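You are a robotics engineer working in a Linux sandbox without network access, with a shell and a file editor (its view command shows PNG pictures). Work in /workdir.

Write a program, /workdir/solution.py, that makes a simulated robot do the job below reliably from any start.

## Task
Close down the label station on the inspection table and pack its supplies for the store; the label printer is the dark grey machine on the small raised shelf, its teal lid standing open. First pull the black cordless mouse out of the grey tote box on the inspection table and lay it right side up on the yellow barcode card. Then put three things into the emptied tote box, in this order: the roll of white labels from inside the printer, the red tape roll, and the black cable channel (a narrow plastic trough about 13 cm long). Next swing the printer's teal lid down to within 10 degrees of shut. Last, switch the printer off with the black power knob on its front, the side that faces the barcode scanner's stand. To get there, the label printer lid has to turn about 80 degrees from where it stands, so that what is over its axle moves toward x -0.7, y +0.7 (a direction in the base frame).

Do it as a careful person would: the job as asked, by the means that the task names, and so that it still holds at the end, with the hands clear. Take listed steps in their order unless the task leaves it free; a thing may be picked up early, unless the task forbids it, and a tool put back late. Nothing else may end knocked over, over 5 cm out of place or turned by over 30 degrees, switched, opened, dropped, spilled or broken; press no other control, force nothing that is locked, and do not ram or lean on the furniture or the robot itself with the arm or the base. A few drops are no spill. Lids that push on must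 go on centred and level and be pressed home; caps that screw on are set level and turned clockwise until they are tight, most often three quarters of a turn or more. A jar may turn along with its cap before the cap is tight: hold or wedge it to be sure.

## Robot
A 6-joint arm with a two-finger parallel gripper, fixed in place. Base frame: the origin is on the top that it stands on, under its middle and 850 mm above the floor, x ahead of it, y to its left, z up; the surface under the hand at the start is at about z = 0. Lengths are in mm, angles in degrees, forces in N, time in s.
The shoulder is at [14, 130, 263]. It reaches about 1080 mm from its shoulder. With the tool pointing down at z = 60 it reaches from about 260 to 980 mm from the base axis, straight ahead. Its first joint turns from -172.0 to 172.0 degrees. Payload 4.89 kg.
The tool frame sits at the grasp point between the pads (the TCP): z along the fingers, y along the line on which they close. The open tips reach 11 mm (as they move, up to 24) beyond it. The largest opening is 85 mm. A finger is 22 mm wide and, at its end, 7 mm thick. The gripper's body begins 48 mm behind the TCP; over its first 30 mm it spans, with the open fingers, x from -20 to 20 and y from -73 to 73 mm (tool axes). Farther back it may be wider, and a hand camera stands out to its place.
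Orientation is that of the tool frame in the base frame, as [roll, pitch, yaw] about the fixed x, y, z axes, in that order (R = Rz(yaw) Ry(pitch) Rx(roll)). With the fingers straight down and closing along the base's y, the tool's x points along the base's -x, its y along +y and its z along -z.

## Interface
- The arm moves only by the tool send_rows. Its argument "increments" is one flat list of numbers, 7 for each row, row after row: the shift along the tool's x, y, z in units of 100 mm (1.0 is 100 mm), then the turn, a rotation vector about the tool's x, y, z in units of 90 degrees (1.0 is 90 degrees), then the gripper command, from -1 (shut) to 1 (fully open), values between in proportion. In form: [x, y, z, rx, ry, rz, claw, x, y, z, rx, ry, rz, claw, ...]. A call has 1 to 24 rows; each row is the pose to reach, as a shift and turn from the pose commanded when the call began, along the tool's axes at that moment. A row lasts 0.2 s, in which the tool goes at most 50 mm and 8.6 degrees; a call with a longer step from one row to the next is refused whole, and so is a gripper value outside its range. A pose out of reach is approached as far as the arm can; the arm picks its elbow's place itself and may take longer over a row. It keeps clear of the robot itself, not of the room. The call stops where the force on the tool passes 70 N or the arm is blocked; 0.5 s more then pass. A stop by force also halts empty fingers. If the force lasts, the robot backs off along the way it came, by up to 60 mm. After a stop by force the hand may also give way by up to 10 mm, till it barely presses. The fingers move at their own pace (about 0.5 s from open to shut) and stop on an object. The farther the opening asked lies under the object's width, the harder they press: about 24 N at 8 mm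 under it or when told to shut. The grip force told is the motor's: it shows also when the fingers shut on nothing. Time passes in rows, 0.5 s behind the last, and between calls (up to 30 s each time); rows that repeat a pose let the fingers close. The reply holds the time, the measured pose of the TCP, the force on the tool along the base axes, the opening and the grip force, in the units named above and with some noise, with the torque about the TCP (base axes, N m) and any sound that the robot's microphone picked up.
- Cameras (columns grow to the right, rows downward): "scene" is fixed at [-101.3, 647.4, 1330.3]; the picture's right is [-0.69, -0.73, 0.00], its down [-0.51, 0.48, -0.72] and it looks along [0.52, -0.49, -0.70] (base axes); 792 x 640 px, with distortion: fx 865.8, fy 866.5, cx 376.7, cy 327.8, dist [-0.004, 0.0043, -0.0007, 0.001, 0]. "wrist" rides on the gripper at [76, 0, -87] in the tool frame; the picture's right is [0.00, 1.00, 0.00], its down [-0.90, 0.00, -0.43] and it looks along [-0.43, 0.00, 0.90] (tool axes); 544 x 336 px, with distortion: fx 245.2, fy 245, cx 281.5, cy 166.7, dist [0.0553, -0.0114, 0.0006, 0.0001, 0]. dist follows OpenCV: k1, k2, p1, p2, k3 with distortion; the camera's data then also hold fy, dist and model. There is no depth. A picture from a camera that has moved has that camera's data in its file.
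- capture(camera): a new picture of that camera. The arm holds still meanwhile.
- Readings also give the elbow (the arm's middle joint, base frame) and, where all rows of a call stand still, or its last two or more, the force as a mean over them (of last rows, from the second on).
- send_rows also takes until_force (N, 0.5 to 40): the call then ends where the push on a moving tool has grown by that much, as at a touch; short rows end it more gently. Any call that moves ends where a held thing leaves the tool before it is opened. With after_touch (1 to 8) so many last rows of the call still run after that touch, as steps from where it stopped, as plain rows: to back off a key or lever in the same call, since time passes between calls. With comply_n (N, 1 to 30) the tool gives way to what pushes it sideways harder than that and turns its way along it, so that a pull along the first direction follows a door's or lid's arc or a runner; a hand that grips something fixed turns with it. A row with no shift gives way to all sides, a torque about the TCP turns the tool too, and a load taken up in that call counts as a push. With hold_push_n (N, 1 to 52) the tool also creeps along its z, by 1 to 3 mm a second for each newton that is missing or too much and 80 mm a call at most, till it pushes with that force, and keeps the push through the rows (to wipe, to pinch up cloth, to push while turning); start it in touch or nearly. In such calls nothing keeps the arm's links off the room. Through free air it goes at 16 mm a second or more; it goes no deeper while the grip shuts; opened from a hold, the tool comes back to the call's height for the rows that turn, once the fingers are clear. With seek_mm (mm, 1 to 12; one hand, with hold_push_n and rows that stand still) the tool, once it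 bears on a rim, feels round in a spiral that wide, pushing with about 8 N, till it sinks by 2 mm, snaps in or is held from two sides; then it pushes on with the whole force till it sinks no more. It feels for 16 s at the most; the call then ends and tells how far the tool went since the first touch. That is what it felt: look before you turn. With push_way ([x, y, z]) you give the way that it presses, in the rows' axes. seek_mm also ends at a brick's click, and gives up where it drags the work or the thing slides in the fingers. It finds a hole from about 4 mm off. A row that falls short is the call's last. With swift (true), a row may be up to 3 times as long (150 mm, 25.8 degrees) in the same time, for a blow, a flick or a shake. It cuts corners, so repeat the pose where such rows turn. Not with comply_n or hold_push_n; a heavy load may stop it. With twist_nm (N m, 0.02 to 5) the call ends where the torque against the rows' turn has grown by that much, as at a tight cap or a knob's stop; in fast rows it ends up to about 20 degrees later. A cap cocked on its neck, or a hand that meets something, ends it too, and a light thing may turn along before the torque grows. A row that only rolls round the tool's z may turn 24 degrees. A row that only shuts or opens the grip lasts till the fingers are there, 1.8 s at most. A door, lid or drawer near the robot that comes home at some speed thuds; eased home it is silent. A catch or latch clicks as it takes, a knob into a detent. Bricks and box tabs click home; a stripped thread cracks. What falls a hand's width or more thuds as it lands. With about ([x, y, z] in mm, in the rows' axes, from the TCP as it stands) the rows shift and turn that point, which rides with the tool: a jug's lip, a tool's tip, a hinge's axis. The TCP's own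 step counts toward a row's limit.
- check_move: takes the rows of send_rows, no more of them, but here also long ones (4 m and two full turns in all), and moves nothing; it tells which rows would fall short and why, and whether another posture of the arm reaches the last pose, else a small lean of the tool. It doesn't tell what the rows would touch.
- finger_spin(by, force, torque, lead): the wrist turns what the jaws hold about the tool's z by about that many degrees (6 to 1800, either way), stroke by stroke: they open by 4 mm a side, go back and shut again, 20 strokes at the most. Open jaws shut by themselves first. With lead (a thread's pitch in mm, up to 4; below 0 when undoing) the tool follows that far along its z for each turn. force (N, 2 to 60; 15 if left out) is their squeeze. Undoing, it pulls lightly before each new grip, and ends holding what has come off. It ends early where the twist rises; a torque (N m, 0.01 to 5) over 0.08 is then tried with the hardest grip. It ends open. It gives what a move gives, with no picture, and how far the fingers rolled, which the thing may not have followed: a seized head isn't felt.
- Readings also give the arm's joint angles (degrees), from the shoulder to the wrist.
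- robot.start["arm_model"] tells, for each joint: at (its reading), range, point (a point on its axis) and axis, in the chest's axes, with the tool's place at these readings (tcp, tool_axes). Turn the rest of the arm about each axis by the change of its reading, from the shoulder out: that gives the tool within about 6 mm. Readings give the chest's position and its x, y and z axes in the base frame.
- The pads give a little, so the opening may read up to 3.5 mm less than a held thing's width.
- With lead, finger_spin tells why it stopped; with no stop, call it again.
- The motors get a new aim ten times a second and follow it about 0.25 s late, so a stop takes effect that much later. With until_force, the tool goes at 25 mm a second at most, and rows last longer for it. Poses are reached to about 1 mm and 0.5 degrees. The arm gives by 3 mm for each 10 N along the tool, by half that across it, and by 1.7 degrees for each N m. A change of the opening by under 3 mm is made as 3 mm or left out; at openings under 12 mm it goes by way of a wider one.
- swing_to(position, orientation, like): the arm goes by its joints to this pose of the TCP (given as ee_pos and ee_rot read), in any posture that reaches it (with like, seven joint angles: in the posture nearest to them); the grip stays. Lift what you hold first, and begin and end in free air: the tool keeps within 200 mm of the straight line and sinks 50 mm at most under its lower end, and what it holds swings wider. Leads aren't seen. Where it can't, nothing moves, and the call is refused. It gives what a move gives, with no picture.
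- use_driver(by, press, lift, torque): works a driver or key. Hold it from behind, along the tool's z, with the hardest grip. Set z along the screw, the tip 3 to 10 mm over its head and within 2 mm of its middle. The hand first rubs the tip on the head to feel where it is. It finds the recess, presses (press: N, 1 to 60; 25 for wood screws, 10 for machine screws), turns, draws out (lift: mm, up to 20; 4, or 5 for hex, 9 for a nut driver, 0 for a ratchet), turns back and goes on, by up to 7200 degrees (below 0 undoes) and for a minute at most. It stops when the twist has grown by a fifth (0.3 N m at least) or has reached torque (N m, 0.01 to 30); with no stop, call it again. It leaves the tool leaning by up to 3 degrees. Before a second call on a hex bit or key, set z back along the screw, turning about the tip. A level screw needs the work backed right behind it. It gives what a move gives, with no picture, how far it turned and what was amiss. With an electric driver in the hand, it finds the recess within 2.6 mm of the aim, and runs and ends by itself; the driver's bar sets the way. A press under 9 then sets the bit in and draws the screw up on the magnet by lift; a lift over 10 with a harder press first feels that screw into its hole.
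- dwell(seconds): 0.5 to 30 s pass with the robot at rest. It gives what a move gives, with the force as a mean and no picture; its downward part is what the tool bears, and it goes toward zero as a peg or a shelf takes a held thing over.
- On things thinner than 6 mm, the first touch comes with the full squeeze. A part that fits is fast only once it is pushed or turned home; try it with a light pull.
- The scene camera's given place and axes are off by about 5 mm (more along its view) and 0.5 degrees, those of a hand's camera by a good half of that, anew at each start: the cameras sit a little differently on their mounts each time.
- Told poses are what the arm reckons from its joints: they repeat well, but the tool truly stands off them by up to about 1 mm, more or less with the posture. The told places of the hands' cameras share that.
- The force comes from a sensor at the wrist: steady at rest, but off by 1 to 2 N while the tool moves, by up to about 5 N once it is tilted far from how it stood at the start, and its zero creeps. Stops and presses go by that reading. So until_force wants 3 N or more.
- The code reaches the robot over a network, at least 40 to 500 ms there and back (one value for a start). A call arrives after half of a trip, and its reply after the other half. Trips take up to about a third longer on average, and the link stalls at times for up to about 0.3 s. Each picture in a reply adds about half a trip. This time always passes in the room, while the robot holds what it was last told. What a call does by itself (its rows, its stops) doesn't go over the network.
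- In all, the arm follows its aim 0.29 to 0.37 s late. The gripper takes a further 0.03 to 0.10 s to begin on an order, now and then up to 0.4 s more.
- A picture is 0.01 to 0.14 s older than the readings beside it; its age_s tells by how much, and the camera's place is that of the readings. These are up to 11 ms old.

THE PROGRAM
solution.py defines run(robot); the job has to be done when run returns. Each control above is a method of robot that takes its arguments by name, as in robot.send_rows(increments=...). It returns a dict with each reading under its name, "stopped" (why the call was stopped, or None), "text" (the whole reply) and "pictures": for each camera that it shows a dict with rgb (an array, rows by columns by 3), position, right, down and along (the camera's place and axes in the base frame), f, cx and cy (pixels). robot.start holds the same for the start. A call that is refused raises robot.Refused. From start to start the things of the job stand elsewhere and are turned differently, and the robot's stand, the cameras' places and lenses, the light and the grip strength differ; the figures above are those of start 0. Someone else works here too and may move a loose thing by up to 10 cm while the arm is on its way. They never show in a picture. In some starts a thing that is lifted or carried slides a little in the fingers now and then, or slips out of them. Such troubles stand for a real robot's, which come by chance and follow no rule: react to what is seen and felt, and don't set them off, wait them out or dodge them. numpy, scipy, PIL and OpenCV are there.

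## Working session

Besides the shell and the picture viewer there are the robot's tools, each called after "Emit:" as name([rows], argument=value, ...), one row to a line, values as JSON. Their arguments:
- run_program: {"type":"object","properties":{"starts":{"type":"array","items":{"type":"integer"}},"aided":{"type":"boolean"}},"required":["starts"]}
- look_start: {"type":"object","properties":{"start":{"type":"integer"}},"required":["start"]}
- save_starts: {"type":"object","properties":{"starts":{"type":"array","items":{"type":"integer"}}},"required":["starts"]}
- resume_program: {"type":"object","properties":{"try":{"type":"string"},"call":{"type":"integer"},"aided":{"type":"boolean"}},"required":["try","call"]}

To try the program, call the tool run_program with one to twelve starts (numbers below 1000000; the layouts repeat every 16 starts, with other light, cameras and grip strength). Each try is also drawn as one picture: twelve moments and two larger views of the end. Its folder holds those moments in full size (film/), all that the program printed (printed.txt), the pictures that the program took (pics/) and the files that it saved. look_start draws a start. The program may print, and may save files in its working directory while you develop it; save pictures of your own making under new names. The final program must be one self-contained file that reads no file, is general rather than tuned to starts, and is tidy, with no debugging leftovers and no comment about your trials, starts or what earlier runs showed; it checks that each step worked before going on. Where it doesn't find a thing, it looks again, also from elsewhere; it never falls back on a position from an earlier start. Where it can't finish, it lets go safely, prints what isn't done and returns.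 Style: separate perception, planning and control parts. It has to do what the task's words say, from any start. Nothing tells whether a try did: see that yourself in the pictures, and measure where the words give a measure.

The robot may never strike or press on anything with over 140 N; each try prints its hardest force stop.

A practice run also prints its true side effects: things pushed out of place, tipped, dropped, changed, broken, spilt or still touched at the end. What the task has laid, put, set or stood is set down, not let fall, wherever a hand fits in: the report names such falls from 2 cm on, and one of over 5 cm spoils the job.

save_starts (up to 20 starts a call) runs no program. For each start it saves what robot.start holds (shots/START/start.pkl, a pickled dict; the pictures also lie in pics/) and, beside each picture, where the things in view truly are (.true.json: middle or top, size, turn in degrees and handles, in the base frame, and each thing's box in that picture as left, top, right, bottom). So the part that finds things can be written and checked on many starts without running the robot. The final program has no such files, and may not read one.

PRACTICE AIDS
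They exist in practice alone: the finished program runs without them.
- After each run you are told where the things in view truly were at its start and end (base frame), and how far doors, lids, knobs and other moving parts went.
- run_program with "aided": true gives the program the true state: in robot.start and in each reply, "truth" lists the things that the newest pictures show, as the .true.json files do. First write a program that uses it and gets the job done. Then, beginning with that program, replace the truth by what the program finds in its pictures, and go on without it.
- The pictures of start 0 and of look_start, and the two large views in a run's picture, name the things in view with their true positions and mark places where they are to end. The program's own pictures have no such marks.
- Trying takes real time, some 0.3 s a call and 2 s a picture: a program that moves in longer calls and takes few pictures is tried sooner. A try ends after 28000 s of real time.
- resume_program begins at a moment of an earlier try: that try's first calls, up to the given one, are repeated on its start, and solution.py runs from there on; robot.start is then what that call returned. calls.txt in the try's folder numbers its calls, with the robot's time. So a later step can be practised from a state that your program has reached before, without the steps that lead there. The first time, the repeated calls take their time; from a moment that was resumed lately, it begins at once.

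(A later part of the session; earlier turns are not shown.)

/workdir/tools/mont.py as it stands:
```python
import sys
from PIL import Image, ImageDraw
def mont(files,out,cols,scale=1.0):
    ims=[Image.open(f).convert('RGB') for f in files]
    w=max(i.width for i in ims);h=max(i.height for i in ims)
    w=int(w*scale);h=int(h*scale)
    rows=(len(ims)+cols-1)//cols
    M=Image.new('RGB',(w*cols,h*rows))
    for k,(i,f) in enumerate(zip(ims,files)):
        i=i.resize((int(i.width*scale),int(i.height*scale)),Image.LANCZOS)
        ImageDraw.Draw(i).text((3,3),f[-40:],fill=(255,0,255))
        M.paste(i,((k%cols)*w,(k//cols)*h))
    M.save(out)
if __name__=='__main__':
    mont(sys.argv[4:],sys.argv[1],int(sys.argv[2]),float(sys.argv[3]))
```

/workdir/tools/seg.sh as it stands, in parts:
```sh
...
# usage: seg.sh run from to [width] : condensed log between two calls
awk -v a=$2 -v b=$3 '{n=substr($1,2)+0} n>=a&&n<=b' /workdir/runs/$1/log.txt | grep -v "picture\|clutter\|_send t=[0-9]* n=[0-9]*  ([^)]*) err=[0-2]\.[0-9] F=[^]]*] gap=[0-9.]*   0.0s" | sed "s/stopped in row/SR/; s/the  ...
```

```bash
cd /workdir; for s in 100 101 102 103 104 105 106 108 109 110 113 114; do echo "$s: $(grep -h "DROP\|SLIP\|set_down\|slide_out\|FAILED\|find_newcomer" runs/030_start$s/log.txt | sed 's/^\[\([0-9]*\)\] /\1:/; s/ [0-9.]*s$//; s/set_down True/SD/; s/slide_out [a-z ]* /SL/; s/SLIP \(...\).*/slip/; s/DROP \(...\)[a-z ]* at /D\1/; s/\.[0-9]//g; s/|.*)/)/' | tr '\n' ' ')"; done; grep -n -B8 -A6 "force on\|70 N" runs/030_start108/log.txt | cut -c1-210 | head -40
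```

```text
100: 26:Dmou(6,-447,113) 29:slip 48:SD 61:Dlab(-48,-5,376) 66:slip 83:SD 100:slip 110:Dred(-136,-480,154) 113:slip 134:SD 150:Dcab(-348,-297,163) 153:slip 163:SLTrue 172:SLTrue 216:SLTrue 239:SD 
101: 22:Dmou(-89,-599,222) 25:slip 44:SD 58:Dlab(-168,-247,316) 61:slip 65:SLFalse 82:slip 94:Dred(-339,-274,160) 97:slip 116:SD 134:Dcab(315,-246,170) 137:slip 149:slip 167:SD 
102: 24:Dmou(-132,-530,176) 27:slip 46:SD 60:Dlab(-58,0,409) 65:slip 81:SD 96:Dred(-336,-258,112) 99:slip 121:SD 146:Dcab(-290,-320,165) 149:slip 177:SD 
103: 28:Dmou(-46,-540,131) 31:slip 50:SD 63:Dlab(-72,-10,441) 67:slip 140:find_newcomer None 140:FAILED roll the label roll was not found 151:Dred(-329,-272,161) 154:slip 173:SD 194:Dcab(-84,-273,183) 197:slip 215:SD RESULT mouse ok; roll FAILED the label roll was not found; tape ok; channel ok 
104: 24:Dmou(-121,-578,187) 27:slip 46:SD 60:Dlab(-176,-284,209) 63:slip 67:SLFalse 82:SD 108:Dred(-237,-273,178) 111:slip 121:SLTrue 140:SD 153:Dcab(3,-284,206) 156:slip 174:SD 
105: 23:Dmou(-186,-476,223) 26:slip 39:slip 47:SLTrue 68:SD 92:SD 111:SD 125:Dlab(-200,-90,480) 129:slip 179:SD 194:Dred(-341,-275,129) 197:slip 216:SD 228:Dcab(97,-309,159) 231:slip 242:slip 259:SD 
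106: 34:Dmou(-93,-486,201) 37:slip 56:SD 73:Dlab(-176,-285,86) 78:SD 97:Dred(-343,-276,125) 100:slip 119:SD 132:Dcab(-53,-344,160) 135:slip 155:SD 
108: 21:Dmou(-259,-283,90) 24:slip 46:SD 61:slip 71:Dlab(-200,-90,480) 75:slip 111:SLFalse 127:SD 141:Dred(-259,-273,162) 144:slip 161:slip 176:slip 186:SLTrue 206:SD 221:Dcab(176,-208,159) 224:slip 241:SD 
109: 29:Dmou(-181,-317,178) 32:slip 66:SLTrue 111:SLTrue 120:SLTrue 142:SD 164:SD 188:SD 200:Dlab(-58,0,409) 205:slip 221:SD 237:Dred(-341,-276,109) 240:slip 259:SD 275:Dcab(-270,-303,123) 278:slip 289:SLTrue 298:SLTrue 
110: 26:Dmou(88,-397,136) 29:slip 48:SD 62:slip 70:Dlab(-55,-1,399) 75:slip 92:SD 105:Dred(-316,-269,165) 108:slip 128:SD 146:Dcab(-28,-289,171) 149:slip 168:SD 
113: 29:Dmou(-157,-607,90) 32:slip 51:SD 66:Dlab(-150,-122,486) 69:slip 113:SD 153:find_newcomer None 153:FAILED roll the label roll was not found 165:Dred(-343,-297,114) 168:slip 187:SD 200:Dcab(37,-351,160) 203:slip 220:SD RESULT mouse ok; roll FAILED the label roll was not found; tape ok; channel ok 
114: 23:Dmou(-139,-410,195) 26:slip 38:SLTrue 47:SLTrue 68:SD 90:SD 109:SD 123:Dlab(-179,-142,477) 126:slip 162:find_newcomer None 162:FAILED roll the label roll was not found 173:slip 193:Dred(-99,-281,167) 196:slip 204:SLTrue 223:SD 235:Dcab(163,-241,159) 238:slip 254:SD RESULT mouse ok; roll FAILED the label roll was not found; tape ok; channel ok 
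71-[38] sightings barcode card (-79.8,-601.6,-0.0|3,t0)1.00/0.9 (-79.8,-601.6,-0.0|3,t0)1.00/0.9 (-75.7,-614.6,0.0|24,t0)0.51/0.8 0.2s
72-[38] sightings cable channel (-50.0,-682.2,0.0|29,t0)0.17/0.6 (-15.1,-659.0,0.0|32,t0)0.15/0.9 (44.9,-614.8,0.0|50,t0)0.15/0.6 0.0s
73-[38] clutter 51 0.0s
74-[39] _send t=102 n=24  (-105.3,-610.1,183.4|-114,t18) err=0.8 F=[-1.1, 0.8, -2.4] gap=60.1   0.0s
75-[40] _send t=107 n=20  (-78.4,-601.5,159.4|-177,t10) err=0.4 F=[-1.0, 0.1, -1.4] gap=60.1   0.0s
76-[41] picture wrist eye (-140.1,-603.5,258.2|93,t16) 0.0s
77-[41] still_there barcode card True q=(0.0, np.float64(0.0), array([0., 0.])) 0.0s
78-[42] _send t=114 n=22 {'until_force': 8} (-77.7,-601.9,39.0|-177,t10) err=0.7 F=[-0.3, 0.6, -1.0] gap=60.1   0.0s
79:[43] _send t=116 n=23 {'until_force': 5} (-77.5,-601.8,25.3|-177,t10) err=28.6 F=[-1.0, -0.4, 0.4] gap=60.1 stopped in row 10: the force on the tool changed by as much as was asked; t  0.0s
80-[44] _send t=118 n=3  (-77.6,-601.7,25.3|-177,t10) err=0.1 F=[-0.7, -0.2, -0.2] gap=72.5   0.0s
81-[45] _send t=121 n=10  (-77.8,-602.0,78.3|-177,t10) err=0.7 F=[-0.9, -0.1, -0.8] gap=72.5   0.0s
82-[46] _send t=123 n=6  (-78.3,-600.9,160.3|-177,t10) err=0.8 F=[-0.3, 0.2, -1.2] gap=72.5   0.0s
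83-[46] set_down True 0.3s
84-[47] _send t=127 n=12  (-60.0,-566.8,221.8|-118,t22) err=0.2 F=[-1.1, 1.1, -1.9] gap=72.5   0.0s
85-[48] picture wrist eye (-79.3,-602.0,330.7|152,t4) 0.0s
--
190-[117] _send t=378 n=8  (-352.7,157.5,104.0|-106,t20) err=0.8 F=[0.0, 0.1, -4.1] gap=61.9   0.0s
191-[118] _send t=381 n=8  (-351.7,157.2,205.4|-106,t20) err=0.6 F=[-1.4, 1.0, -4.1] gap=61.9   0.0s
192-[119] _send t=389 n=24  (-338.1,53.6,495.9|-123,t12) err=0.8 F=[0.7, 0.6, -2.4] gap=61.9   0.0s
193-[120] _send t=395 n=24  (-173.6,-285.1,210.4|-180,t0) err=2.4 F=[-0.3, 0.1, -2.7] gap=61.9   0.0s
194-[121] _send t=396 n=1  (-176.0,-284.7,209.0|-180,t0) err=0.5 F=[-0.5, -0.4, -2.0] gap=61.9   0.0s
195-[122] picture wrist eye (-253.6,-284.1,295.4|90,t26) 0.0s
196-[122] still_there tote box True q=(0.94, np.float64(0.33), array([0.1, 0.1])) 0.0s
197-[123] _send t=402 n=22 {'until_force': 8} (-175.8,-284.2,88.4|180,t0) err=0.5 F=[-0.3, -0.1, -2.4] gap=61.9   0.0s
198:[124] _send t=405 n=22 {'until_force': 5} (-175.6,-284.3,78.6|180,t0) err=32.1 F=[-0.5, 0.1, -2.1] gap=61.5 stopped in row 8: the force on the tool changed by as much as was asked; th  0.0s
199-[125] _send t=406 n=3  (-175.5,-284.2,78.7|180,t0) err=0.1 F=[-0.2, 0.1, -0.2] gap=72.0   0.0s
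200-[126] _send t=409 n=10  (-175.9,-284.5,128.2|-180,t0) err=0.4 F=[0.0, -0.2, -1.6] gap=72.0   0.0s
201-[127] _send t=412 n=6  (-176.5,-284.6,209.5|-180,t0) err=0.7 F=[-0.7, 0.3, -1.1] gap=72.0   0.0s
202-[127] set_down True 2.5s
203-[128] _send t=415 n=13  (-239.0,-319.3,311.5|122,t22) err=0.7 F=[-1.2, -0.5, 0.3] gap=72.0   0.0s
204-[129] picture wrist eye (-259.3,-283.7,420.4|32,t4) 0.0s
--
297-[180] sightings cable channel (182.2,-188.9,0.0|75,t0)1.00/0.5 (182.2,-188.9,-0.0|75,t0)1.00/0.5 (173.1,-223.8,0.0|76,t0)0.57/0.5 0.3s
298-[180] sightings label roll (-160.1,-281.7,4.0|-180,t0)1.00/1.0 (-160.1,-281.7,4.0|0,t0)1.00/1.0 (-159.8,-281.7,4.0|-180,t0)1.00/1.0#1 1.5s
299-[180] sightings red tape roll (-327.0,-285.0,4.0|-1,t0)1.00/1.0 (-327.0,-285.0,4.0|-1,t0)1.00/1.0 (-327.0,-285.0,4.0|-11,t0)1.00/1.0 0.1s
300-[180] plan_pick red tape roll tilt 10 cost 2.4 (-325.9,-286.1,25.5|135,t10) False 0.9s
301-[180] clutter 0 0.0s
302-[181] _send t=576 n=3  (-240.0,-319.7,310.8|122,t22) err=0.1 F=[-1.0, -0.9, -0.3] gap=0.0   0.0s
303-[182] _send t=578 n=8  (-326.9,-285.2,153.0|150,t0) err=0.2 F=[0.0, -0.3, -1.3] gap=0.0   0.0s
304-[183] _send t=584 n=18 {'until_force': 8} (-326.9,-284.9,53.0|150,t0) err=0.2 F=[-0.3, 0.2, -0.4] gap=0.0   0.0s
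```

```bash
cd /workdir && grep -n "stopped" runs/030_start108/log.txt | grep -v "changed by as much\|left the tool" | cut -c1-260; echo; sed -n '/^\[71\]/,/^\[118\]/p' runs/030_start108/log.txt | grep -v "picture\|sightings cable\|sightings red" | cut -c1-210
```

```text
306:[185] _send t=590 n=7 {'hold_push_n': 5, 'push_way': [-0.0, -1.224646799147353e-16, 1.0]} (-301.5,-284.6,27.9|150,t0) err=4.5 F=[-0.1, 0.1, 0.6] gap=0.0 stopped in row 7: the force on the tool passed its limit at 70 N (the readi  0.0s

[71] DROP label roll at (-200.0,-90.0,480.0|-0,t67)
[73] _send t=215 n=3  (-200.5,-89.9,479.7|0,t67) err=0.1 F=[1.9, -0.1, -1.6] gap=0.0   0.0s
[74] _send t=216 n=2  (-199.7,-90.3,480.6|0,t68) err=0.7 F=[1.8, -0.3, -1.7] gap=0.0   0.0s
[75] _send t=218 n=3  (-199.8,-90.2,480.5|-0,t68) err=0.1 F=[1.8, 0.1, -2.3] gap=72.5   0.0s
[75] SLIP label roll at (-199.8,-90.2,480.5|-0,t68)
[76] _send t=220 n=3  (-199.8,-90.2,480.4|-0,t68) err=0.1 F=[1.8, -0.1, -2.6] gap=82.3   0.0s
[77] _send t=222 n=3  (-199.8,-90.2,480.5|-0,t68) err=0.6 F=[2.0, -0.1, -2.5] gap=82.3   0.0s
[78] _send t=231 n=23 {'until_force': 15} (-58.9,0.6,408.5|-0,t62) err=1.2 F=[2.0, 0.7, -2.5] gap=81.9   0.0s
[79] search roll (73.6,57.3,285.5|91,t0)0.30/1.0 (32.5,66.3,285.5|12,t0)0.24/0.9 (17.6,-3.8,285.5|21,t0)0.18/1.0 0.2s
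[79] find_roll_in_printer None 0.3s
[80] _send t=238 n=24  (-167.2,-68.8,477.7|-0,t66) err=1.4 F=[2.7, 0.0, -1.5] gap=82.3   0.0s
[81] _send t=240 n=5  (-199.9,-90.7,480.0|0,t67) err=0.7 F=[2.2, 0.1, -1.4] gap=82.3   0.0s
[82] _send t=244 n=17  (-298.9,-137.1,202.4|-76,t42) err=1.4 F=[1.4, -0.3, -0.9] gap=82.3   0.0s
[83] sightings label roll (97.0,-180.5,-0.0|-2,t0)0.85/0.5#2 (96.8,-180.8,0.0|8,t0)0.70/0.5#2 (100.7,-156.2,-0.0|7,t0)0.38/0.8#2 2.9s
[84] _send t=253 n=24  (-77.2,-224.4,228.4|171,t37) err=1.9 F=[0.7, -0.2, -0.4] gap=81.9   0.0s
[85] _send t=259 n=23  (38.7,-255.4,198.9|70,t44) err=0.5 F=[0.7, -0.5, -0.4] gap=82.3   0.0s
[86] sightings label roll (187.3,-229.0,0.0|76,t0)0.40/1.0#1 (-0.7,-282.0,-0.0|-49,t0)0.37/0.8#2 (187.8,-218.8,0.0|84,t0)0.35/1.0#1 3.8s
[87] sightings label roll (-379.5,-817.7,0.0|141,t0)0.71/0.8#1 (-29.0,-255.9,0.0|5,t0)0.61/1.0#2 (-203.6,-738.0,-0.0|22,t0)0.43/0.8#2 10.0s
[88] _send t=280 n=24  (-294.5,-772.8,198.5|174,t41) err=1.2 F=[-2.2, 0.0, -1.7] gap=82.3   0.0s
[89] _send t=281 n=3  (-299.5,-775.9,201.9|175,t42) err=0.3 F=[-2.9, 0.3, -1.9] gap=82.3   0.0s
[90] sightings label roll (-249.0,-876.3,0.0|43,t0)0.81/0.8#1 (-211.2,-836.4,0.0|43,t0)0.56/0.7#1 (-227.8,-851.5,0.0|42,t0)0.46/0.8#1 2.3s
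[91] _send t=286 n=5  (-209.1,-817.2,213.7|173,t32) err=0.5 F=[-2.1, 0.5, -1.7] gap=82.3   0.0s
[92] sightings label roll (-234.5,-774.7,0.0|47,t0)0.64/0.8#1 (-306.0,-878.1,0.0|150,t0)0.43/1.0#1 (-330.9,-752.8,-0.0|110,t0)0.37/1.0#1 2.2s
[93] _send t=293 n=19  (-35.5,-295.4,221.1|82,t22) err=0.3 F=[-0.3, -0.9, 0.3] gap=82.3   0.0s
[94] sightings label roll (183.9,-219.1,-0.0|85,t0)0.45/1.0#1 (-342.0,-328.5,4.0|-2,t0)0.71/0.4#2 (191.7,-423.8,-0.0|8,t0)0.47/0.6#2 3.2s
[95] _send t=299 n=7  (142.9,-269.9,220.9|82,t22) err=0.6 F=[-0.8, -0.8, 0.4] gap=82.3   0.0s
[96] sightings label roll (-106.5,-222.8,-0.0|-1,t0)0.63/0.6#2 (-73.7,-238.9,0.0|-19,t0)0.51/1.0#2 (-14.3,-287.4,0.0|101,t0)0.63/0.5#1 3.7s
[97] _send t=307 n=12  (-52.6,-538.8,221.1|102,t22) err=0.6 F=[-0.5, -0.1, 0.7] gap=82.3   0.0s
[98] sightings label roll (-4.9,-659.2,0.0|34,t0)0.52/0.8#1 (11.4,-647.7,0.0|35,t0)0.43/0.8#1 (-226.3,-495.7,-0.0|-31,t0)0.42/1.0#2 3.6s
[99] _send t=315 n=16  (270.1,-165.2,220.3|62,t21) err=0.8 F=[1.0, -1.0, 0.1] gap=82.3   0.0s
[100] sightings label roll (167.9,-151.0,0.0|72,t0)0.64/0.9#1 (157.1,-205.0,0.0|91,t0)0.58/0.8#1 (156.7,-207.8,0.0|87,t0)0.37/0.8#1 2.8s
[101] _send t=322 n=12  (228.3,-519.7,220.0|102,t22) err=1.5 F=[-0.4, -0.4, 0.1] gap=82.3   0.0s
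[102] sightings label roll (83.9,-627.2,0.0|36,t0)1.00/0.5#1 (280.6,-454.6,-0.0|60,t0)0.61/1.0#1 (299.1,-670.9,-0.0|58,t0)0.45/0.7#1 3.6s
[103] _send t=329 n=8  (104.4,-662.0,221.1|122,t22) err=0.3 F=[-0.3, -0.6, 0.3] gap=82.3   0.0s
[104] sightings label roll (-80.5,-554.1,-0.0|9,t0)0.72/0.7#1 (-133.2,-716.1,0.0|34,t0)0.48/1.0#1 (-100.0,-664.5,0.0|10,t0)0.43/1.0#1 4.0s
[105] _send t=336 n=11  (-229.5,-625.6,221.4|142,t22) err=0.5 F=[-1.1, -1.4, -0.1] gap=81.9   0.0s
[106] sightings label roll (-245.5,-497.3,0.0|4,t0)0.42/1.0#2 (-390.0,-543.3,-0.0|106,t0)0.41/0.8#1 (-352.0,-670.3,0.0|106,t0)0.41/1.0#1 3.1s
[107] _send t=343 n=10  (7.2,-799.9,220.7|102,t22) err=0.6 F=[-0.5, -0.1, 0.3] gap=82.3   0.0s
[108] sightings label roll (23.4,-614.0,-0.0|33,t0)0.61/0.8#1 (-172.2,-765.1,0.0|49,t0)0.60/1.0#1 (242.4,-688.1,-0.0|1,t0)0.54/0.8#2 3.2s
[109] _send t=352 n=24  (-292.5,-75.5,222.3|-158,t22) err=1.4 F=[-2.0, 0.2, -1.4] gap=82.3   0.0s
[110] _send t=354 n=1  (-292.4,-75.8,220.1|-158,t21) err=1.0 F=[-1.6, 0.3, -0.9] gap=82.3   0.0s
[111] sightings label roll (-354.6,148.6,0.0|76,t0)0.97/0.9#1 (-354.6,148.8,-0.0|76,t0)0.82/0.9#1 (-375.4,-323.4,4.0|-13,t0)0.45/0.7#2 2.5s
[111] plan_pick label roll tilt 20 cost 11.3 (-352.8,159.4,70.6|-105,t20) False 0.5s
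[111] clutter 0 0.0s
[111] slide_out label roll False 0.0s
[111] plan_pick label roll tilt 20 cost 11.3 (-352.8,159.4,70.6|-105,t20) False 0.5s
[112] _send t=363 n=20  (-352.3,159.2,206.3|-105,t20) err=0.9 F=[-0.9, 1.0, -1.5] gap=82.3   0.0s
[113] sightings label roll (-354.0,146.8,0.0|75,t0)1.00/1.0#1 (-353.6,147.5,0.0|74,t0)0.94/1.0 (-353.6,147.4,0.0|74,t0)0.94/1.0 2.0s
[113] clutter 9 0.0s
[113] plan_pick label roll tilt 20 cost 11.6 (-352.1,157.6,70.6|-106,t20) False 0.5s
[114] _send t=368 n=3  (-352.1,157.0,206.1|-106,t20) err=0.8 F=[-1.3, 0.7, -1.6] gap=82.3   0.0s
[115] _send t=374 n=24 {'until_force': 8} (-351.6,157.5,70.7|-106,t21) err=0.5 F=[-0.5, 1.4, -1.5] gap=81.9   0.0s
[116] _send t=376 n=3  (-351.6,157.7,70.4|-106,t21) err=0.4 F=[-0.4, 1.4, -1.6] gap=61.9   0.0s
[117] _send t=378 n=8  (-352.7,157.5,104.0|-106,t20) err=0.8 F=[0.0, 0.1, -4.1] gap=61.9   0.0s
[118] _send t=381 n=8  (-351.7,157.2,205.4|-106,t20) err=0.6 F=[-1.4, 1.0, -4.1] gap=61.9   0.0s
```

```bash
cd /workdir && sed -n '/^\[176\]/,/^\[192\]/p' runs/030_start108/log.txt | grep -v "picture\|sightings cable\|sightings label" | cut -c1-230; grep -h "hold_push_n" runs/0[23]*/log.txt | sed 's/.*\]} //' | cut -c1-170 | head -30; grep -n "^185 " runs/030_start108/calls.txt
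```

```text
[176] _send t=562 n=3  (-310.5,-288.3,160.9|104,t9) err=0.2 F=[-1.1, -0.2, -0.8] gap=79.6   0.0s
[176] SLIP red tape roll at (-310.5,-288.3,160.9|104,t9)
[177] _send t=566 n=11  (-272.8,-301.6,221.2|162,t22) err=0.3 F=[-1.4, 0.3, -0.1] gap=79.6   0.0s
[178] sightings red tape roll (-326.8,-285.4,4.0|-1,t0)1.00/1.0 (-326.8,-285.3,4.0|22,t0)1.00/1.0 (-326.8,-285.4,4.0|-23,t0)1.00/1.0 0.1s
[179] _send t=569 n=9  (-240.0,-319.7,310.9|122,t22) err=0.6 F=[-0.8, -0.5, -0.1] gap=79.6   0.0s
[180] sightings tote box (-259.3,-284.5,0.0|0,t0)0.96/0.9 (-259.3,-284.5,0.0|0,t0)0.96/0.9 (-254.8,-294.2,0.0|175,t0)0.72/0.9 1.0s
[180] sightings red tape roll (-327.0,-285.0,4.0|-1,t0)1.00/1.0 (-327.0,-285.0,4.0|-1,t0)1.00/1.0 (-327.0,-285.0,4.0|-11,t0)1.00/1.0 0.1s
[180] plan_pick red tape roll tilt 10 cost 2.4 (-325.9,-286.1,25.5|135,t10) False 0.9s
[180] clutter 0 0.0s
[181] _send t=576 n=3  (-240.0,-319.7,310.8|122,t22) err=0.1 F=[-1.0, -0.9, -0.3] gap=0.0   0.0s
[182] _send t=578 n=8  (-326.9,-285.2,153.0|150,t0) err=0.2 F=[0.0, -0.3, -1.3] gap=0.0   0.0s
[183] _send t=584 n=18 {'until_force': 8} (-326.9,-284.9,53.0|150,t0) err=0.2 F=[-0.3, 0.2, -0.4] gap=0.0   0.0s
[184] _send t=587 n=18 {'until_force': 4} (-327.0,-284.8,27.9|150,t0) err=7.9 F=[-0.8, -0.6, 0.7] gap=0.0 stopped in row 15: the force on the tool changed by as much as was asked; t  0.0s
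[185] _send t=590 n=7 {'hold_push_n': 5, 'push_way': [-0.0, -1.224646799147353e-16, 1.0]} (-301.5,-284.6,27.9|150,t0) err=4.5 F=[-0.1, 0.1, 0.6] gap=0.0 stopped in row 7: the force on the tool passed its limit at 70 N (the readi  
[186] _send t=593 n=14  (-302.0,-285.1,153.1|150,t0) err=0.7 F=[0.0, -0.2, -1.0] gap=0.0   0.0s
[186] slide_out red tape roll True 0.3s
[187] _send t=596 n=6  (-270.2,-309.7,225.6|142,t22) err=0.8 F=[-1.3, -0.3, 0.1] gap=0.0   0.0s
[188] sightings red tape roll (-306.7,-280.7,4.0|-1,t0)1.00/1.0 (-306.7,-280.7,4.0|-0,t0)1.00/1.0 (-306.7,-280.6,4.0|-38,t0)1.00/1.0 0.1s
[189] _send t=600 n=11  (-266.3,-323.4,309.9|82,t22) err=1.3 F=[-0.3, -0.7, -0.4] gap=0.0   0.0s
[190] sightings tote box (-258.3,-284.4,0.0|0,t0)0.95/0.9 (-258.3,-284.4,0.0|0,t0)0.95/0.9 (-256.4,-289.6,0.0|3,t0)0.90/0.9 0.9s
[190] sightings red tape roll (-306.6,-280.7,4.0|-3,t0)1.00/1.0 (-306.6,-280.7,4.0|-3,t0)1.00/1.0 (-306.6,-280.7,4.0|-27,t0)1.00/1.0 0.1s
[190] plan_pick red tape roll tilt -10 cost 3.9 (-305.3,-281.5,25.5|-30,t10) False 1.4s
[191] _send t=606 n=3  (-266.3,-323.4,309.8|82,t22) err=0.1 F=[-0.1, -0.6, -0.4] gap=85.3   0.0s
[191] plan_pick red tape roll tilt -10 cost 3.9 (-305.3,-281.5,25.5|-30,t10) False 1.5s
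[192] _send t=613 n=24  (-284.1,-294.8,210.4|-114,t12) err=0.9 F=[-0.6, 0.2, 0.3] gap=85.3   0.0s
(190.4,-119.1,33.7|106,t24) err=2.3 F=[1.2, 0.4, 4.7] gap=0.0   0.0s
(-22.3,-267.3,30.9|-178,t24) err=6.0 F=[-0.9, -0.4, 1.7] gap=0.0   0.0s
(-206.7,-286.0,61.9|-124,t0) err=1.1 F=[0.8, -1.7, 4.8] gap=0.0   0.0s
(-263.6,-259.0,38.3|-64,t0) err=1.0 F=[-2.8, -2.7, 4.7] gap=0.0   0.0s
(-269.0,-288.3,38.4|-63,t0) err=0.7 F=[2.2, 1.5, 7.4] gap=0.0   0.0s
(-326.2,-325.7,43.9|-91,t0) err=0.2 F=[0.0, -1.8, 4.4] gap=0.0   0.0s
(-309.4,-278.1,44.0|-99,t0) err=0.3 F=[0.7, -2.0, 3.9] gap=0.0   0.0s
(-280.8,-318.0,45.7|118,t0) err=0.5 F=[-0.1, 2.2, 5.0] gap=0.0   0.0s
(-17.9,-266.0,47.2|20,t42) err=1.1 F=[0.2, 0.7, 6.0] gap=0.0   0.0s
(0.6,-276.7,48.0|-139,t0) err=0.7 F=[-0.7, 2.7, 7.2] gap=0.0   0.0s
(-16.7,-296.3,48.0|132,t1) err=0.4 F=[2.0, 0.4, 4.3] gap=0.0   0.0s
(181.8,-185.5,34.8|82,t42) err=0.9 F=[-2.0, 2.6, 6.8] gap=0.0   0.0s
(-288.4,-283.8,61.8|-60,t0) err=0.7 F=[-0.9, 2.0, 6.2] gap=0.0   0.0s
(-277.1,-242.9,43.7|101,t0) err=1.1 F=[0.3, -2.1, 4.2] gap=0.0   0.0s
(-273.5,-260.9,43.9|101,t13) err=0.8 F=[1.3, -2.8, 3.4] gap=0.0   0.0s
(-298.7,-284.2,61.9|-58,t0) err=0.3 F=[0.3, 1.5, 3.3] gap=0.0   0.0s
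(-140.6,-619.7,58.8|175,t0) err=0.9 F=[-2.1, 1.2, 6.4] gap=0.0   0.0s
(-122.0,-601.8,59.1|175,t0) err=0.4 F=[-1.3, 0.7, 2.7] gap=0.0   0.0s
(-165.2,-643.2,58.9|177,t0) err=27.4 F=[0.0, 0.5, 0.0] gap=0.0 stopped in row 3: the force on the tool passed its limit at 70 N (the readi  0.0s
(-144.2,-623.4,58.9|177,t0) err=0.8 F=[-2.0, 0.9, 6.1] gap=0.0   0.0s
(-149.4,-572.7,58.4|132,t0) err=1.1 F=[-1.3, 2.6, 7.6] gap=0.0   0.0s
(-134.1,-547.3,59.3|133,t0) err=0.5 F=[-0.1, 0.4, 4.0] gap=0.0   0.0s
(-212.1,-605.1,59.0|-151,t0) err=0.9 F=[-0.4, -0.7, 5.6] gap=0.0   0.0s
(-213.5,-287.9,62.3|-94,t0) err=0.7 F=[1.6, -0.5, 5.0] gap=0.0   0.0s
(-5.5,-363.0,39.2|-176,t12) err=1.1 F=[-0.5, 1.8, 5.9] gap=0.0   0.0s
(-13.7,-490.8,60.7|-129,t24) err=1.1 F=[-3.2, 0.2, 5.7] gap=0.0   0.0s
(10.5,-294.1,33.5|-158,t54) err=0.8 F=[2.2, -1.3, 5.0] gap=0.0   0.0s
(-345.6,-259.6,71.1|-64,t0) err=0.6 F=[-1.9, -0.6, 6.9] gap=0.0   0.0s
(-350.1,-290.4,62.6|-154,t0) err=0.8 F=[0.8, 1.7, 5.1] gap=0.0   0.0s
(-317.9,-331.6,44.2|-180,t12) err=16.8 F=[-0.7, 1.6, 2.1] gap=0.0   0.0s
185:185 589.5 s send_rows
```

```bash
cd /workdir && grep -l "hold_push_n.*passed its limit" runs/*/log.txt; f=$(grep -l "hold_push_n.*passed its limit" runs/02*/log.txt | head -1); grep -B6 -A3 "hold_push_n.*passed its limit" $f | cut -c1-220; sed -n '/^\[63\]/,/^\[72\]/p' runs/030_start103/log.txt | cut -c1-220; cat tools/multi.py
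```

```text
runs/023_start117/log.txt
runs/030_start108/log.txt
[176] plan_pick mouse tilt -32 cost 14.1 (-150.4,-677.5,29.1|-63,t32) False 18.1s
[176] clutter 127 0.0s
[177] _send t=1156 n=3  (-128.4,-630.9,219.1|-158,t22) err=0.1 F=[0.0, -0.4, -0.2] gap=0.0   0.0s
[178] _send t=1159 n=7  (-167.0,-643.7,163.8|177,t0) err=0.5 F=[0.5, 0.1, 0.0] gap=0.0   0.0s
[179] _send t=1164 n=18 {'until_force': 8} (-167.2,-644.4,63.8|176,t0) err=0.3 F=[-0.1, 0.9, 0.4] gap=0.0   0.0s
[180] _send t=1166 n=9 {'until_force': 4} (-167.2,-644.8,59.0|176,t0) err=11.0 F=[-0.2, 0.4, 0.9] gap=0.0 stopped in row 5: the force on the tool changed by as much as was asked; th  0.0s
[181] _send t=1168 n=6 {'hold_push_n': 5, 'push_way': [-0.0017453283658983086, -0.00174532570761188, 0.9999969538288952]} (-165.2,-643.2,58.9|177,t0) err=27.4 F=[0.0, 0.5, 0.0] gap=0.0 stopped in row 3: the force on the 
[182] _send t=1171 n=12  (-165.2,-642.8,164.2|177,t0) err=0.4 F=[0.3, 0.4, -0.4] gap=0.0   0.0s
[182] slide_out mouse True 0.5s
[183] _send t=1174 n=7  (-126.3,-629.8,219.3|-158,t22) err=0.2 F=[-0.4, -0.8, -0.4] gap=0.0   0.0s
[63] DROP label roll at (-72.5,-10.8,441.8|-1,t60)
[65] _send t=172 n=3  (-76.9,-13.6,450.7|-1,t60) err=0.1 F=[0.8, 0.4, 1.0] gap=0.0   0.0s
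[66] _send t=176 n=20  (-199.5,-89.9,479.3|-0,t68) err=0.9 F=[0.8, 0.3, 0.5] gap=0.0   0.0s
[67] _send t=178 n=3  (-199.4,-89.9,479.3|-0,t68) err=0.1 F=[0.8, 0.2, 0.8] gap=71.5   0.0s
[67] SLIP label roll at (-199.4,-89.9,479.3|-0,t68)
[68] _send t=179 n=3  (-199.5,-89.9,479.2|-0,t68) err=0.1 F=[1.0, 0.5, 0.6] gap=82.5   0.0s
[69] _send t=181 n=3  (-199.6,-89.8,480.4|0,t67) err=0.6 F=[0.8, 0.5, 0.5] gap=82.5   0.0s
[70] _send t=190 n=23 {'until_force': 15} (-58.1,-0.1,409.3|0,t62) err=0.4 F=[-0.6, 0.9, 0.8] gap=82.5   0.0s
[71] picture wrist eye (-101.2,-3.6,518.3|-87,t37) 0.0s
[71] search roll (-2.7,-100.5,285.5|48,t0)0.28/0.7 (74.8,75.8,285.5|18,t0)0.25/1.0 (71.8,-80.1,285.5|91,t0)0.23/1.0 0.2s
[71] find_roll_in_printer None 0.2s
[72] _send t=195 n=24  (-167.6,-70.2,477.0|-0,t66) err=0.5 F=[0.9, 0.1, 0.4] gap=82.5   0.0s
import sys;sys.path.insert(0,'/workdir/tools')
from lib import picfile
from mont import mont
import re
def first(run,after,k=0):
    return [int(l[1:l.index(']')]) for l in open(f'/workdir/runs/{run}/log.txt') if 'picture wrist' in l and int(l[1:l.index(']')])>=after][k]
L=[a.split(':') for a in sys.argv[3:]]
mont([picfile(r,first(r,int(n))) for r,n in L],'/workdir/view/a.png',int(sys.argv[1]),float(sys.argv[2]))
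```

```bash
cd /workdir && sed -n '/^\[66\]/,/^\[153\]/p' runs/030_start113/log.txt | grep -v "picture\|sightings cable\|sightings red\|_send" | cut -c1-200; echo; sed -n '/^\[123\]/,/^\[162\]/p' runs/030_start114/log.txt | grep -v "picture\|sightings cable\|sightings red\|_send" | cut -c1-200
```

```text
[66] DROP label roll at (-150.9,-122.3,486.9|6,t54)
[69] SLIP label roll at (-134.6,-149.9,496.7|8,t48)
[72] sightings label roll (276.0,-272.0,0.0|0,t0)1.00/1.0#2 (78.5,-641.8,-0.0|-4,t0)0.96/1.0#2 (228.7,-536.6,0.0|107,t0)0.55/1.0 6.2s
[75] sightings label roll (353.6,-480.2,-0.0|36,t0)0.49/1.0#1 (67.8,-72.2,-0.0|-18,t0)0.34/0.7#2 (304.4,-394.7,-0.0|30,t0)0.31/0.8#1 3.5s
[76] sightings label roll (-7.3,-392.2,-0.0|9,t0)0.76/1.0#2 (-214.3,-427.9,0.0|173,t0)0.68/0.8#1 (-371.2,-938.8,-0.0|88,t0)0.78/0.6 12.2s
[78] sightings label roll (111.9,-227.5,-0.0|116,t0)0.94/0.5#1 (-126.6,-566.8,-0.0|-25,t0)0.45/1.0#2 (-145.0,-560.6,-0.0|-33,t0)0.44/0.8#2 3.2s
[80] sightings label roll (-105.4,-228.5,-0.0|-12,t0)0.59/0.6#2 (-107.4,-329.2,-0.0|-11,t0)0.59/0.6#2 (-106.4,-273.2,-0.0|-10,t0)0.53/0.6#2 3.5s
[82] sightings label roll (-190.1,-565.2,0.0|73,t0)0.87/0.7#1 (-122.9,-658.9,0.0|55,t0)0.46/1.0#1 (45.7,-755.1,-0.0|54,t0)0.42/0.9#2 3.0s
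[84] sightings label roll (-196.2,-530.4,-0.0|70,t0)0.59/1.0#1 (-240.7,-853.2,-0.0|41,t0)0.52/0.7#1 (-157.5,-384.6,-0.0|29,t0)0.60/0.6#2 2.9s
[86] sightings label roll (116.4,-204.6,0.0|122,t0)0.43/0.8#1 (32.6,-431.6,0.0|170,t0)0.62/0.4#1 (-304.8,-217.1,4.0|16,t0)0.63/0.4#2 2.5s
[88] sightings label roll (79.7,-53.0,-0.0|9,t0)0.28/0.8#2 (21.2,-96.6,0.0|-175,t0)0.27/0.8#1 (64.0,-97.7,-0.0|-12,t0)0.29/0.7#1 2.9s
[90] sightings label roll (157.1,-577.6,0.0|40,t0)0.57/0.7#1 (60.4,-408.7,0.0|-5,t0)0.53/0.7#2 (231.9,-658.7,-0.0|104,t0)0.78/0.4#1 3.7s
[92] sightings label roll (-350.6,-682.5,0.0|109,t0)0.45/1.0#1 (-365.1,-417.4,-0.0|-32,t0)0.45/0.8#2 (-188.2,-461.1,0.0|53,t0)0.45/0.7 2.8s
[94] sightings label roll (-118.3,-714.9,0.0|46,t0)0.79/0.9#1 (-86.3,-688.1,-0.0|36,t0)0.75/1.0#1 (82.4,-811.1,0.0|5,t0)0.45/0.8#2 3.5s
[97] sightings label roll (-497.6,-66.0,0.0|-20,t0)0.96/1.0#2 (-551.8,-48.5,-0.0|73,t0)0.60/1.0#1 (-546.4,-33.1,-0.0|53,t0)0.60/0.9#1 2.9s
[97] plan_pick label roll tilt -10 cost 2.1 (-497.3,-67.2,48.7|-75,t10) False 2.0s
[98] plan_pick label roll tilt -10 cost 2.1 (-497.3,-67.2,48.7|-75,t10) False 2.0s
[100] sightings label roll (-495.1,-65.1,0.0|-4,t0)0.49/1.0#2 (-495.3,-64.8,-0.0|-5,t0)0.49/1.0#2 (-663.3,-11.4,-0.0|163,t0)0.37/0.8 1.8s
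[100] clutter 20 0.0s
[100] plan_pick label roll tilt -10 cost 1.5 (-497.3,-67.2,48.7|-75,t10) False 1.0s
[108] still_there tote box True q=(0.9, np.float64(0.23), array([2.5, 0.2])) 0.0s
[113] set_down True 0.6s
[115] sightings tote box (-260.4,-287.7,-0.0|1,t0)0.92/1.0 (-260.4,-287.7,0.0|1,t0)0.92/1.0 (-256.6,-279.7,-0.0|5,t0)0.76/1.0 0.9s
[115] sightings label roll (-160.7,-209.9,4.0|0,t0)0.50/0.8#2 (-379.9,-216.0,4.0|18,t0)0.59/0.6#2 (-381.0,-343.4,4.0|-25,t0)0.44/0.7#2 1.1s
[117] sightings label roll (-215.5,-534.7,-0.0|51,t0)0.58/0.8#1 (-215.0,-543.1,-0.0|67,t0)0.56/0.9#1 (-202.9,-499.3,-0.0|52,t0)0.55/0.9#1 2.5s
[118] sightings label roll (-7.0,-392.0,-0.0|8,t0)0.81/1.0#2 (-214.4,-427.2,-0.0|174,t0)0.70/0.7#1 (49.4,-646.3,-0.0|-1,t0)0.62/0.9#1 10.4s
[120] sightings label roll (-139.2,-637.6,0.0|12,t0)0.50/0.7#1 (-126.8,-568.5,-0.0|20,t0)0.49/1.0#2 (-91.4,-609.6,0.0|70,t0)0.42/1.0#1 3.3s
[122] sightings label roll (-77.0,-240.8,-0.0|16,t0)0.51/1.0#2 (-106.1,-227.3,-0.0|-5,t0)0.55/0.7#2 (-78.0,-386.0,-0.0|30,t0)0.65/0.5#1 4.1s
[124] sightings label roll (-190.3,-565.2,0.0|73,t0)0.87/0.7#1 (-133.1,-372.5,4.0|1,t0)0.75/0.6#2 (-121.4,-656.5,0.0|58,t0)0.48/1.0#1 3.4s
[126] sightings label roll (-196.0,-530.9,0.0|69,t0)0.59/1.0#1 (-240.8,-852.6,-0.0|40,t0)0.57/0.8#1 (-220.7,-736.2,0.0|46,t0)0.55/1.0#1 3.5s
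[128] sightings label roll (-171.1,-284.7,4.0|-9,t0)0.62/0.8#2 (-171.1,-284.7,4.0|-122,t0)0.62/0.8#2 (115.8,-203.1,0.0|124,t0)0.42/0.8#1 2.8s
[130] sightings label roll (123.4,-229.9,-0.0|0,t0)0.70/0.4#2 (136.0,-247.1,-0.0|16,t0)0.47/0.5#2 (123.8,-201.7,0.0|-72,t0)0.46/0.5#2 3.1s
[132] sightings label roll (61.4,-407.8,0.0|-9,t0)0.58/0.7#2 (270.6,-649.3,0.0|10,t0)0.43/0.8#2 (296.0,-674.2,0.0|58,t0)0.42/0.6#1 3.7s
[134] sightings label roll (-129.4,-635.2,0.0|71,t0)0.43/0.8#1 (-350.7,-682.9,0.0|109,t0)0.42/1.0#1 (-249.9,-499.8,-0.0|11,t0)0.40/1.0#2 2.8s
[136] sightings label roll (-118.8,-715.4,0.0|47,t0)0.89/0.9#1 (-85.8,-687.9,-0.0|36,t0)0.76/1.0#1 (-151.6,-716.6,-0.0|132,t0)0.63/0.6 3.6s
[138] sightings label roll (-232.1,-518.4,-0.0|-8,t0)0.45/0.8#2 (-263.7,-867.2,0.0|67,t0)0.44/0.7#2 (-149.7,-711.9,0.0|41,t0)0.41/1.0#1 3.4s
[140] sightings label roll (-379.1,-327.1,4.0|21,t0)0.55/0.8#2 (-418.5,29.4,0.0|1,t0)0.49/0.8#2 (-350.4,-334.5,4.0|13,t0)0.35/1.0#2 3.2s
[142] sightings label roll (-268.3,-473.1,-0.0|3,t0)0.70/0.7#2 (-242.5,-414.2,-0.0|151,t0)0.58/0.7#1 (-426.5,-494.7,0.0|117,t0)0.50/0.7#1 3.1s
[144] sightings label roll (-155.4,-638.3,-0.0|37,t0)0.70/0.8#1 (-133.5,-619.6,-0.0|73,t0)0.78/0.5#1 (-351.2,-248.6,4.0|-34,t0)0.54/0.8#2 2.7s
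[146] sightings label roll (-76.2,74.4,-0.0|87,t0)0.64/1.0#1 (-78.6,51.1,0.0|95,t0)0.57/1.0#1 (-78.6,50.1,-0.0|95,t0)0.56/1.0#1 2.6s
[149] sightings label roll (64.5,-825.2,-0.0|126,t0)0.63/1.0#1 (247.1,-746.3,0.0|90,t0)0.51/1.0#1 (92.6,-813.2,-0.0|23,t0)0.45/1.0#2 3.3s
[151] sightings tote box (-260.6,-288.1,0.0|1,t0)0.87/1.0 (-260.6,-288.1,-0.0|1,t0)0.87/1.0 (-257.5,-296.4,-0.0|176,t0)0.68/1.0 0.8s
[151] sightings label roll (-380.0,-222.9,4.0|-27,t0)0.57/0.6#2 (-163.5,-212.1,4.0|-6,t0)0.47/0.8#2 (-382.9,-363.2,4.0|3,t0)0.59/0.5#2 1.3s

[123] DROP label roll at (-179.6,-142.7,477.3|8,t50)
[126] SLIP label roll at (-186.1,-177.9,478.1|8,t41)
[128] sightings label roll (-353.2,-216.5,4.0|-17,t0)0.42/0.8#2 (-606.8,-190.6,0.0|121,t0)0.38/0.8 (-394.1,15.9,0.0|17,t0)0.43/0.5#2 2.5s
[129] sightings label roll (6.8,-525.8,0.0|81,t0)0.68/0.8#1 (44.1,-916.2,-0.0|36,t0)0.55/0.8#2 (-277.5,-463.7,-0.0|54,t0)0.49/0.7#2 8.4s
[131] sightings label roll (-12.2,-250.0,-0.0|12,t0)0.48/1.0#2 (-9.3,-184.2,-0.0|167,t0)0.47/0.7#1 (249.6,-446.5,0.0|41,t0)0.45/0.9#1 3.5s
[133] sightings label roll (55.8,-641.3,-0.0|-4,t0)0.61/0.8#1 (224.1,-481.0,-0.0|45,t0)0.59/0.9#1 (-221.3,-428.8,0.0|152,t0)0.49/0.8#1 3.6s
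[136] sightings label roll (-190.2,-173.8,0.0|-0,t0)0.37/0.7#1 (-190.2,-174.4,0.0|1,t0)0.36/0.7#1 (106.3,-277.5,0.0|4,t0)0.34/0.7#1 2.4s
[138] sightings label roll (172.9,-258.4,0.0|-12,t0)0.46/0.7#1 (173.2,-258.8,0.0|168,t0)0.32/0.7#1 (183.4,-224.0,0.0|106,t0)0.31/0.8#2 2.9s
[140] sightings label roll (27.1,-523.3,-0.0|-5,t0)0.56/1.0#2 (-5.6,-600.7,0.0|14,t0)0.55/0.9#1 (-35.5,-508.7,-0.0|96,t0)0.55/0.7#1 3.4s
[142] sightings label roll (-237.4,-487.6,0.0|-7,t0)0.46/0.7#2 (-243.9,-745.6,-0.0|131,t0)0.37/1.0 (-263.0,-547.8,-0.0|108,t0)0.35/1.0#1 2.7s
[144] sightings label roll (-17.5,-597.3,0.0|31,t0)0.86/0.5#1 (-92.8,-744.8,0.0|31,t0)0.59/0.8#1 (-134.0,-782.1,-0.0|29,t0)0.51/1.0#1 4.6s
[146] sightings label roll (-206.6,-740.4,0.0|49,t0)0.63/1.0#1 (-260.3,-808.3,-0.0|22,t0)0.56/0.7#2 (-54.8,-702.9,-0.0|36,t0)0.52/1.0#1 4.1s
[148] sightings label roll (-428.9,0.2,-0.0|27,t0)0.46/0.7#2 (-418.4,29.7,-0.0|-0,t0)0.40/0.8#2 (-544.9,-70.6,-0.0|86,t0)0.32/1.0#1 2.9s
[150] sightings label roll (-192.3,-153.8,-0.0|36,t0)0.88/0.3#1 (-251.2,-412.7,-0.0|145,t0)0.51/0.5#1 (-376.7,-348.1,4.0|14,t0)0.29/0.6#2 2.5s
[152] sightings label roll (386.4,92.5,-0.0|-5,t0)0.91/0.5#2 (-503.4,68.9,-0.0|138,t0)1.00/0.4#1 (-494.3,60.1,-0.0|136,t0)1.00/0.4#1 3.7s
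[155] sightings label roll (289.9,-8.0,0.0|54,t0)0.12/0.5 (294.9,-2.3,-0.0|51,t0)0.11/0.6#1 (220.2,85.1,-0.0|96,t0)0.10/0.5#1 1.5s
[158] sightings label roll (43.7,-628.0,-0.0|128,t0)0.46/0.7#1 (238.1,-692.9,-0.0|109,t0)0.45/0.9#1 (99.5,-601.6,0.0|47,t0)0.40/0.8#1 3.5s
[160] sightings tote box (-260.2,-284.9,0.0|-0,t0)0.85/0.9 (-260.2,-284.9,-0.0|-0,t0)0.85/0.9 (-255.1,-277.1,-0.0|176,t0)0.71/0.9 1.3s
```

```bash
cd /workdir && python tools/multi.py 3 0.9 030_start103:71 030_start113:72 030_start113:115 030_start113:128 030_start113:100 030_start114:148
```

```text
(no output)
```

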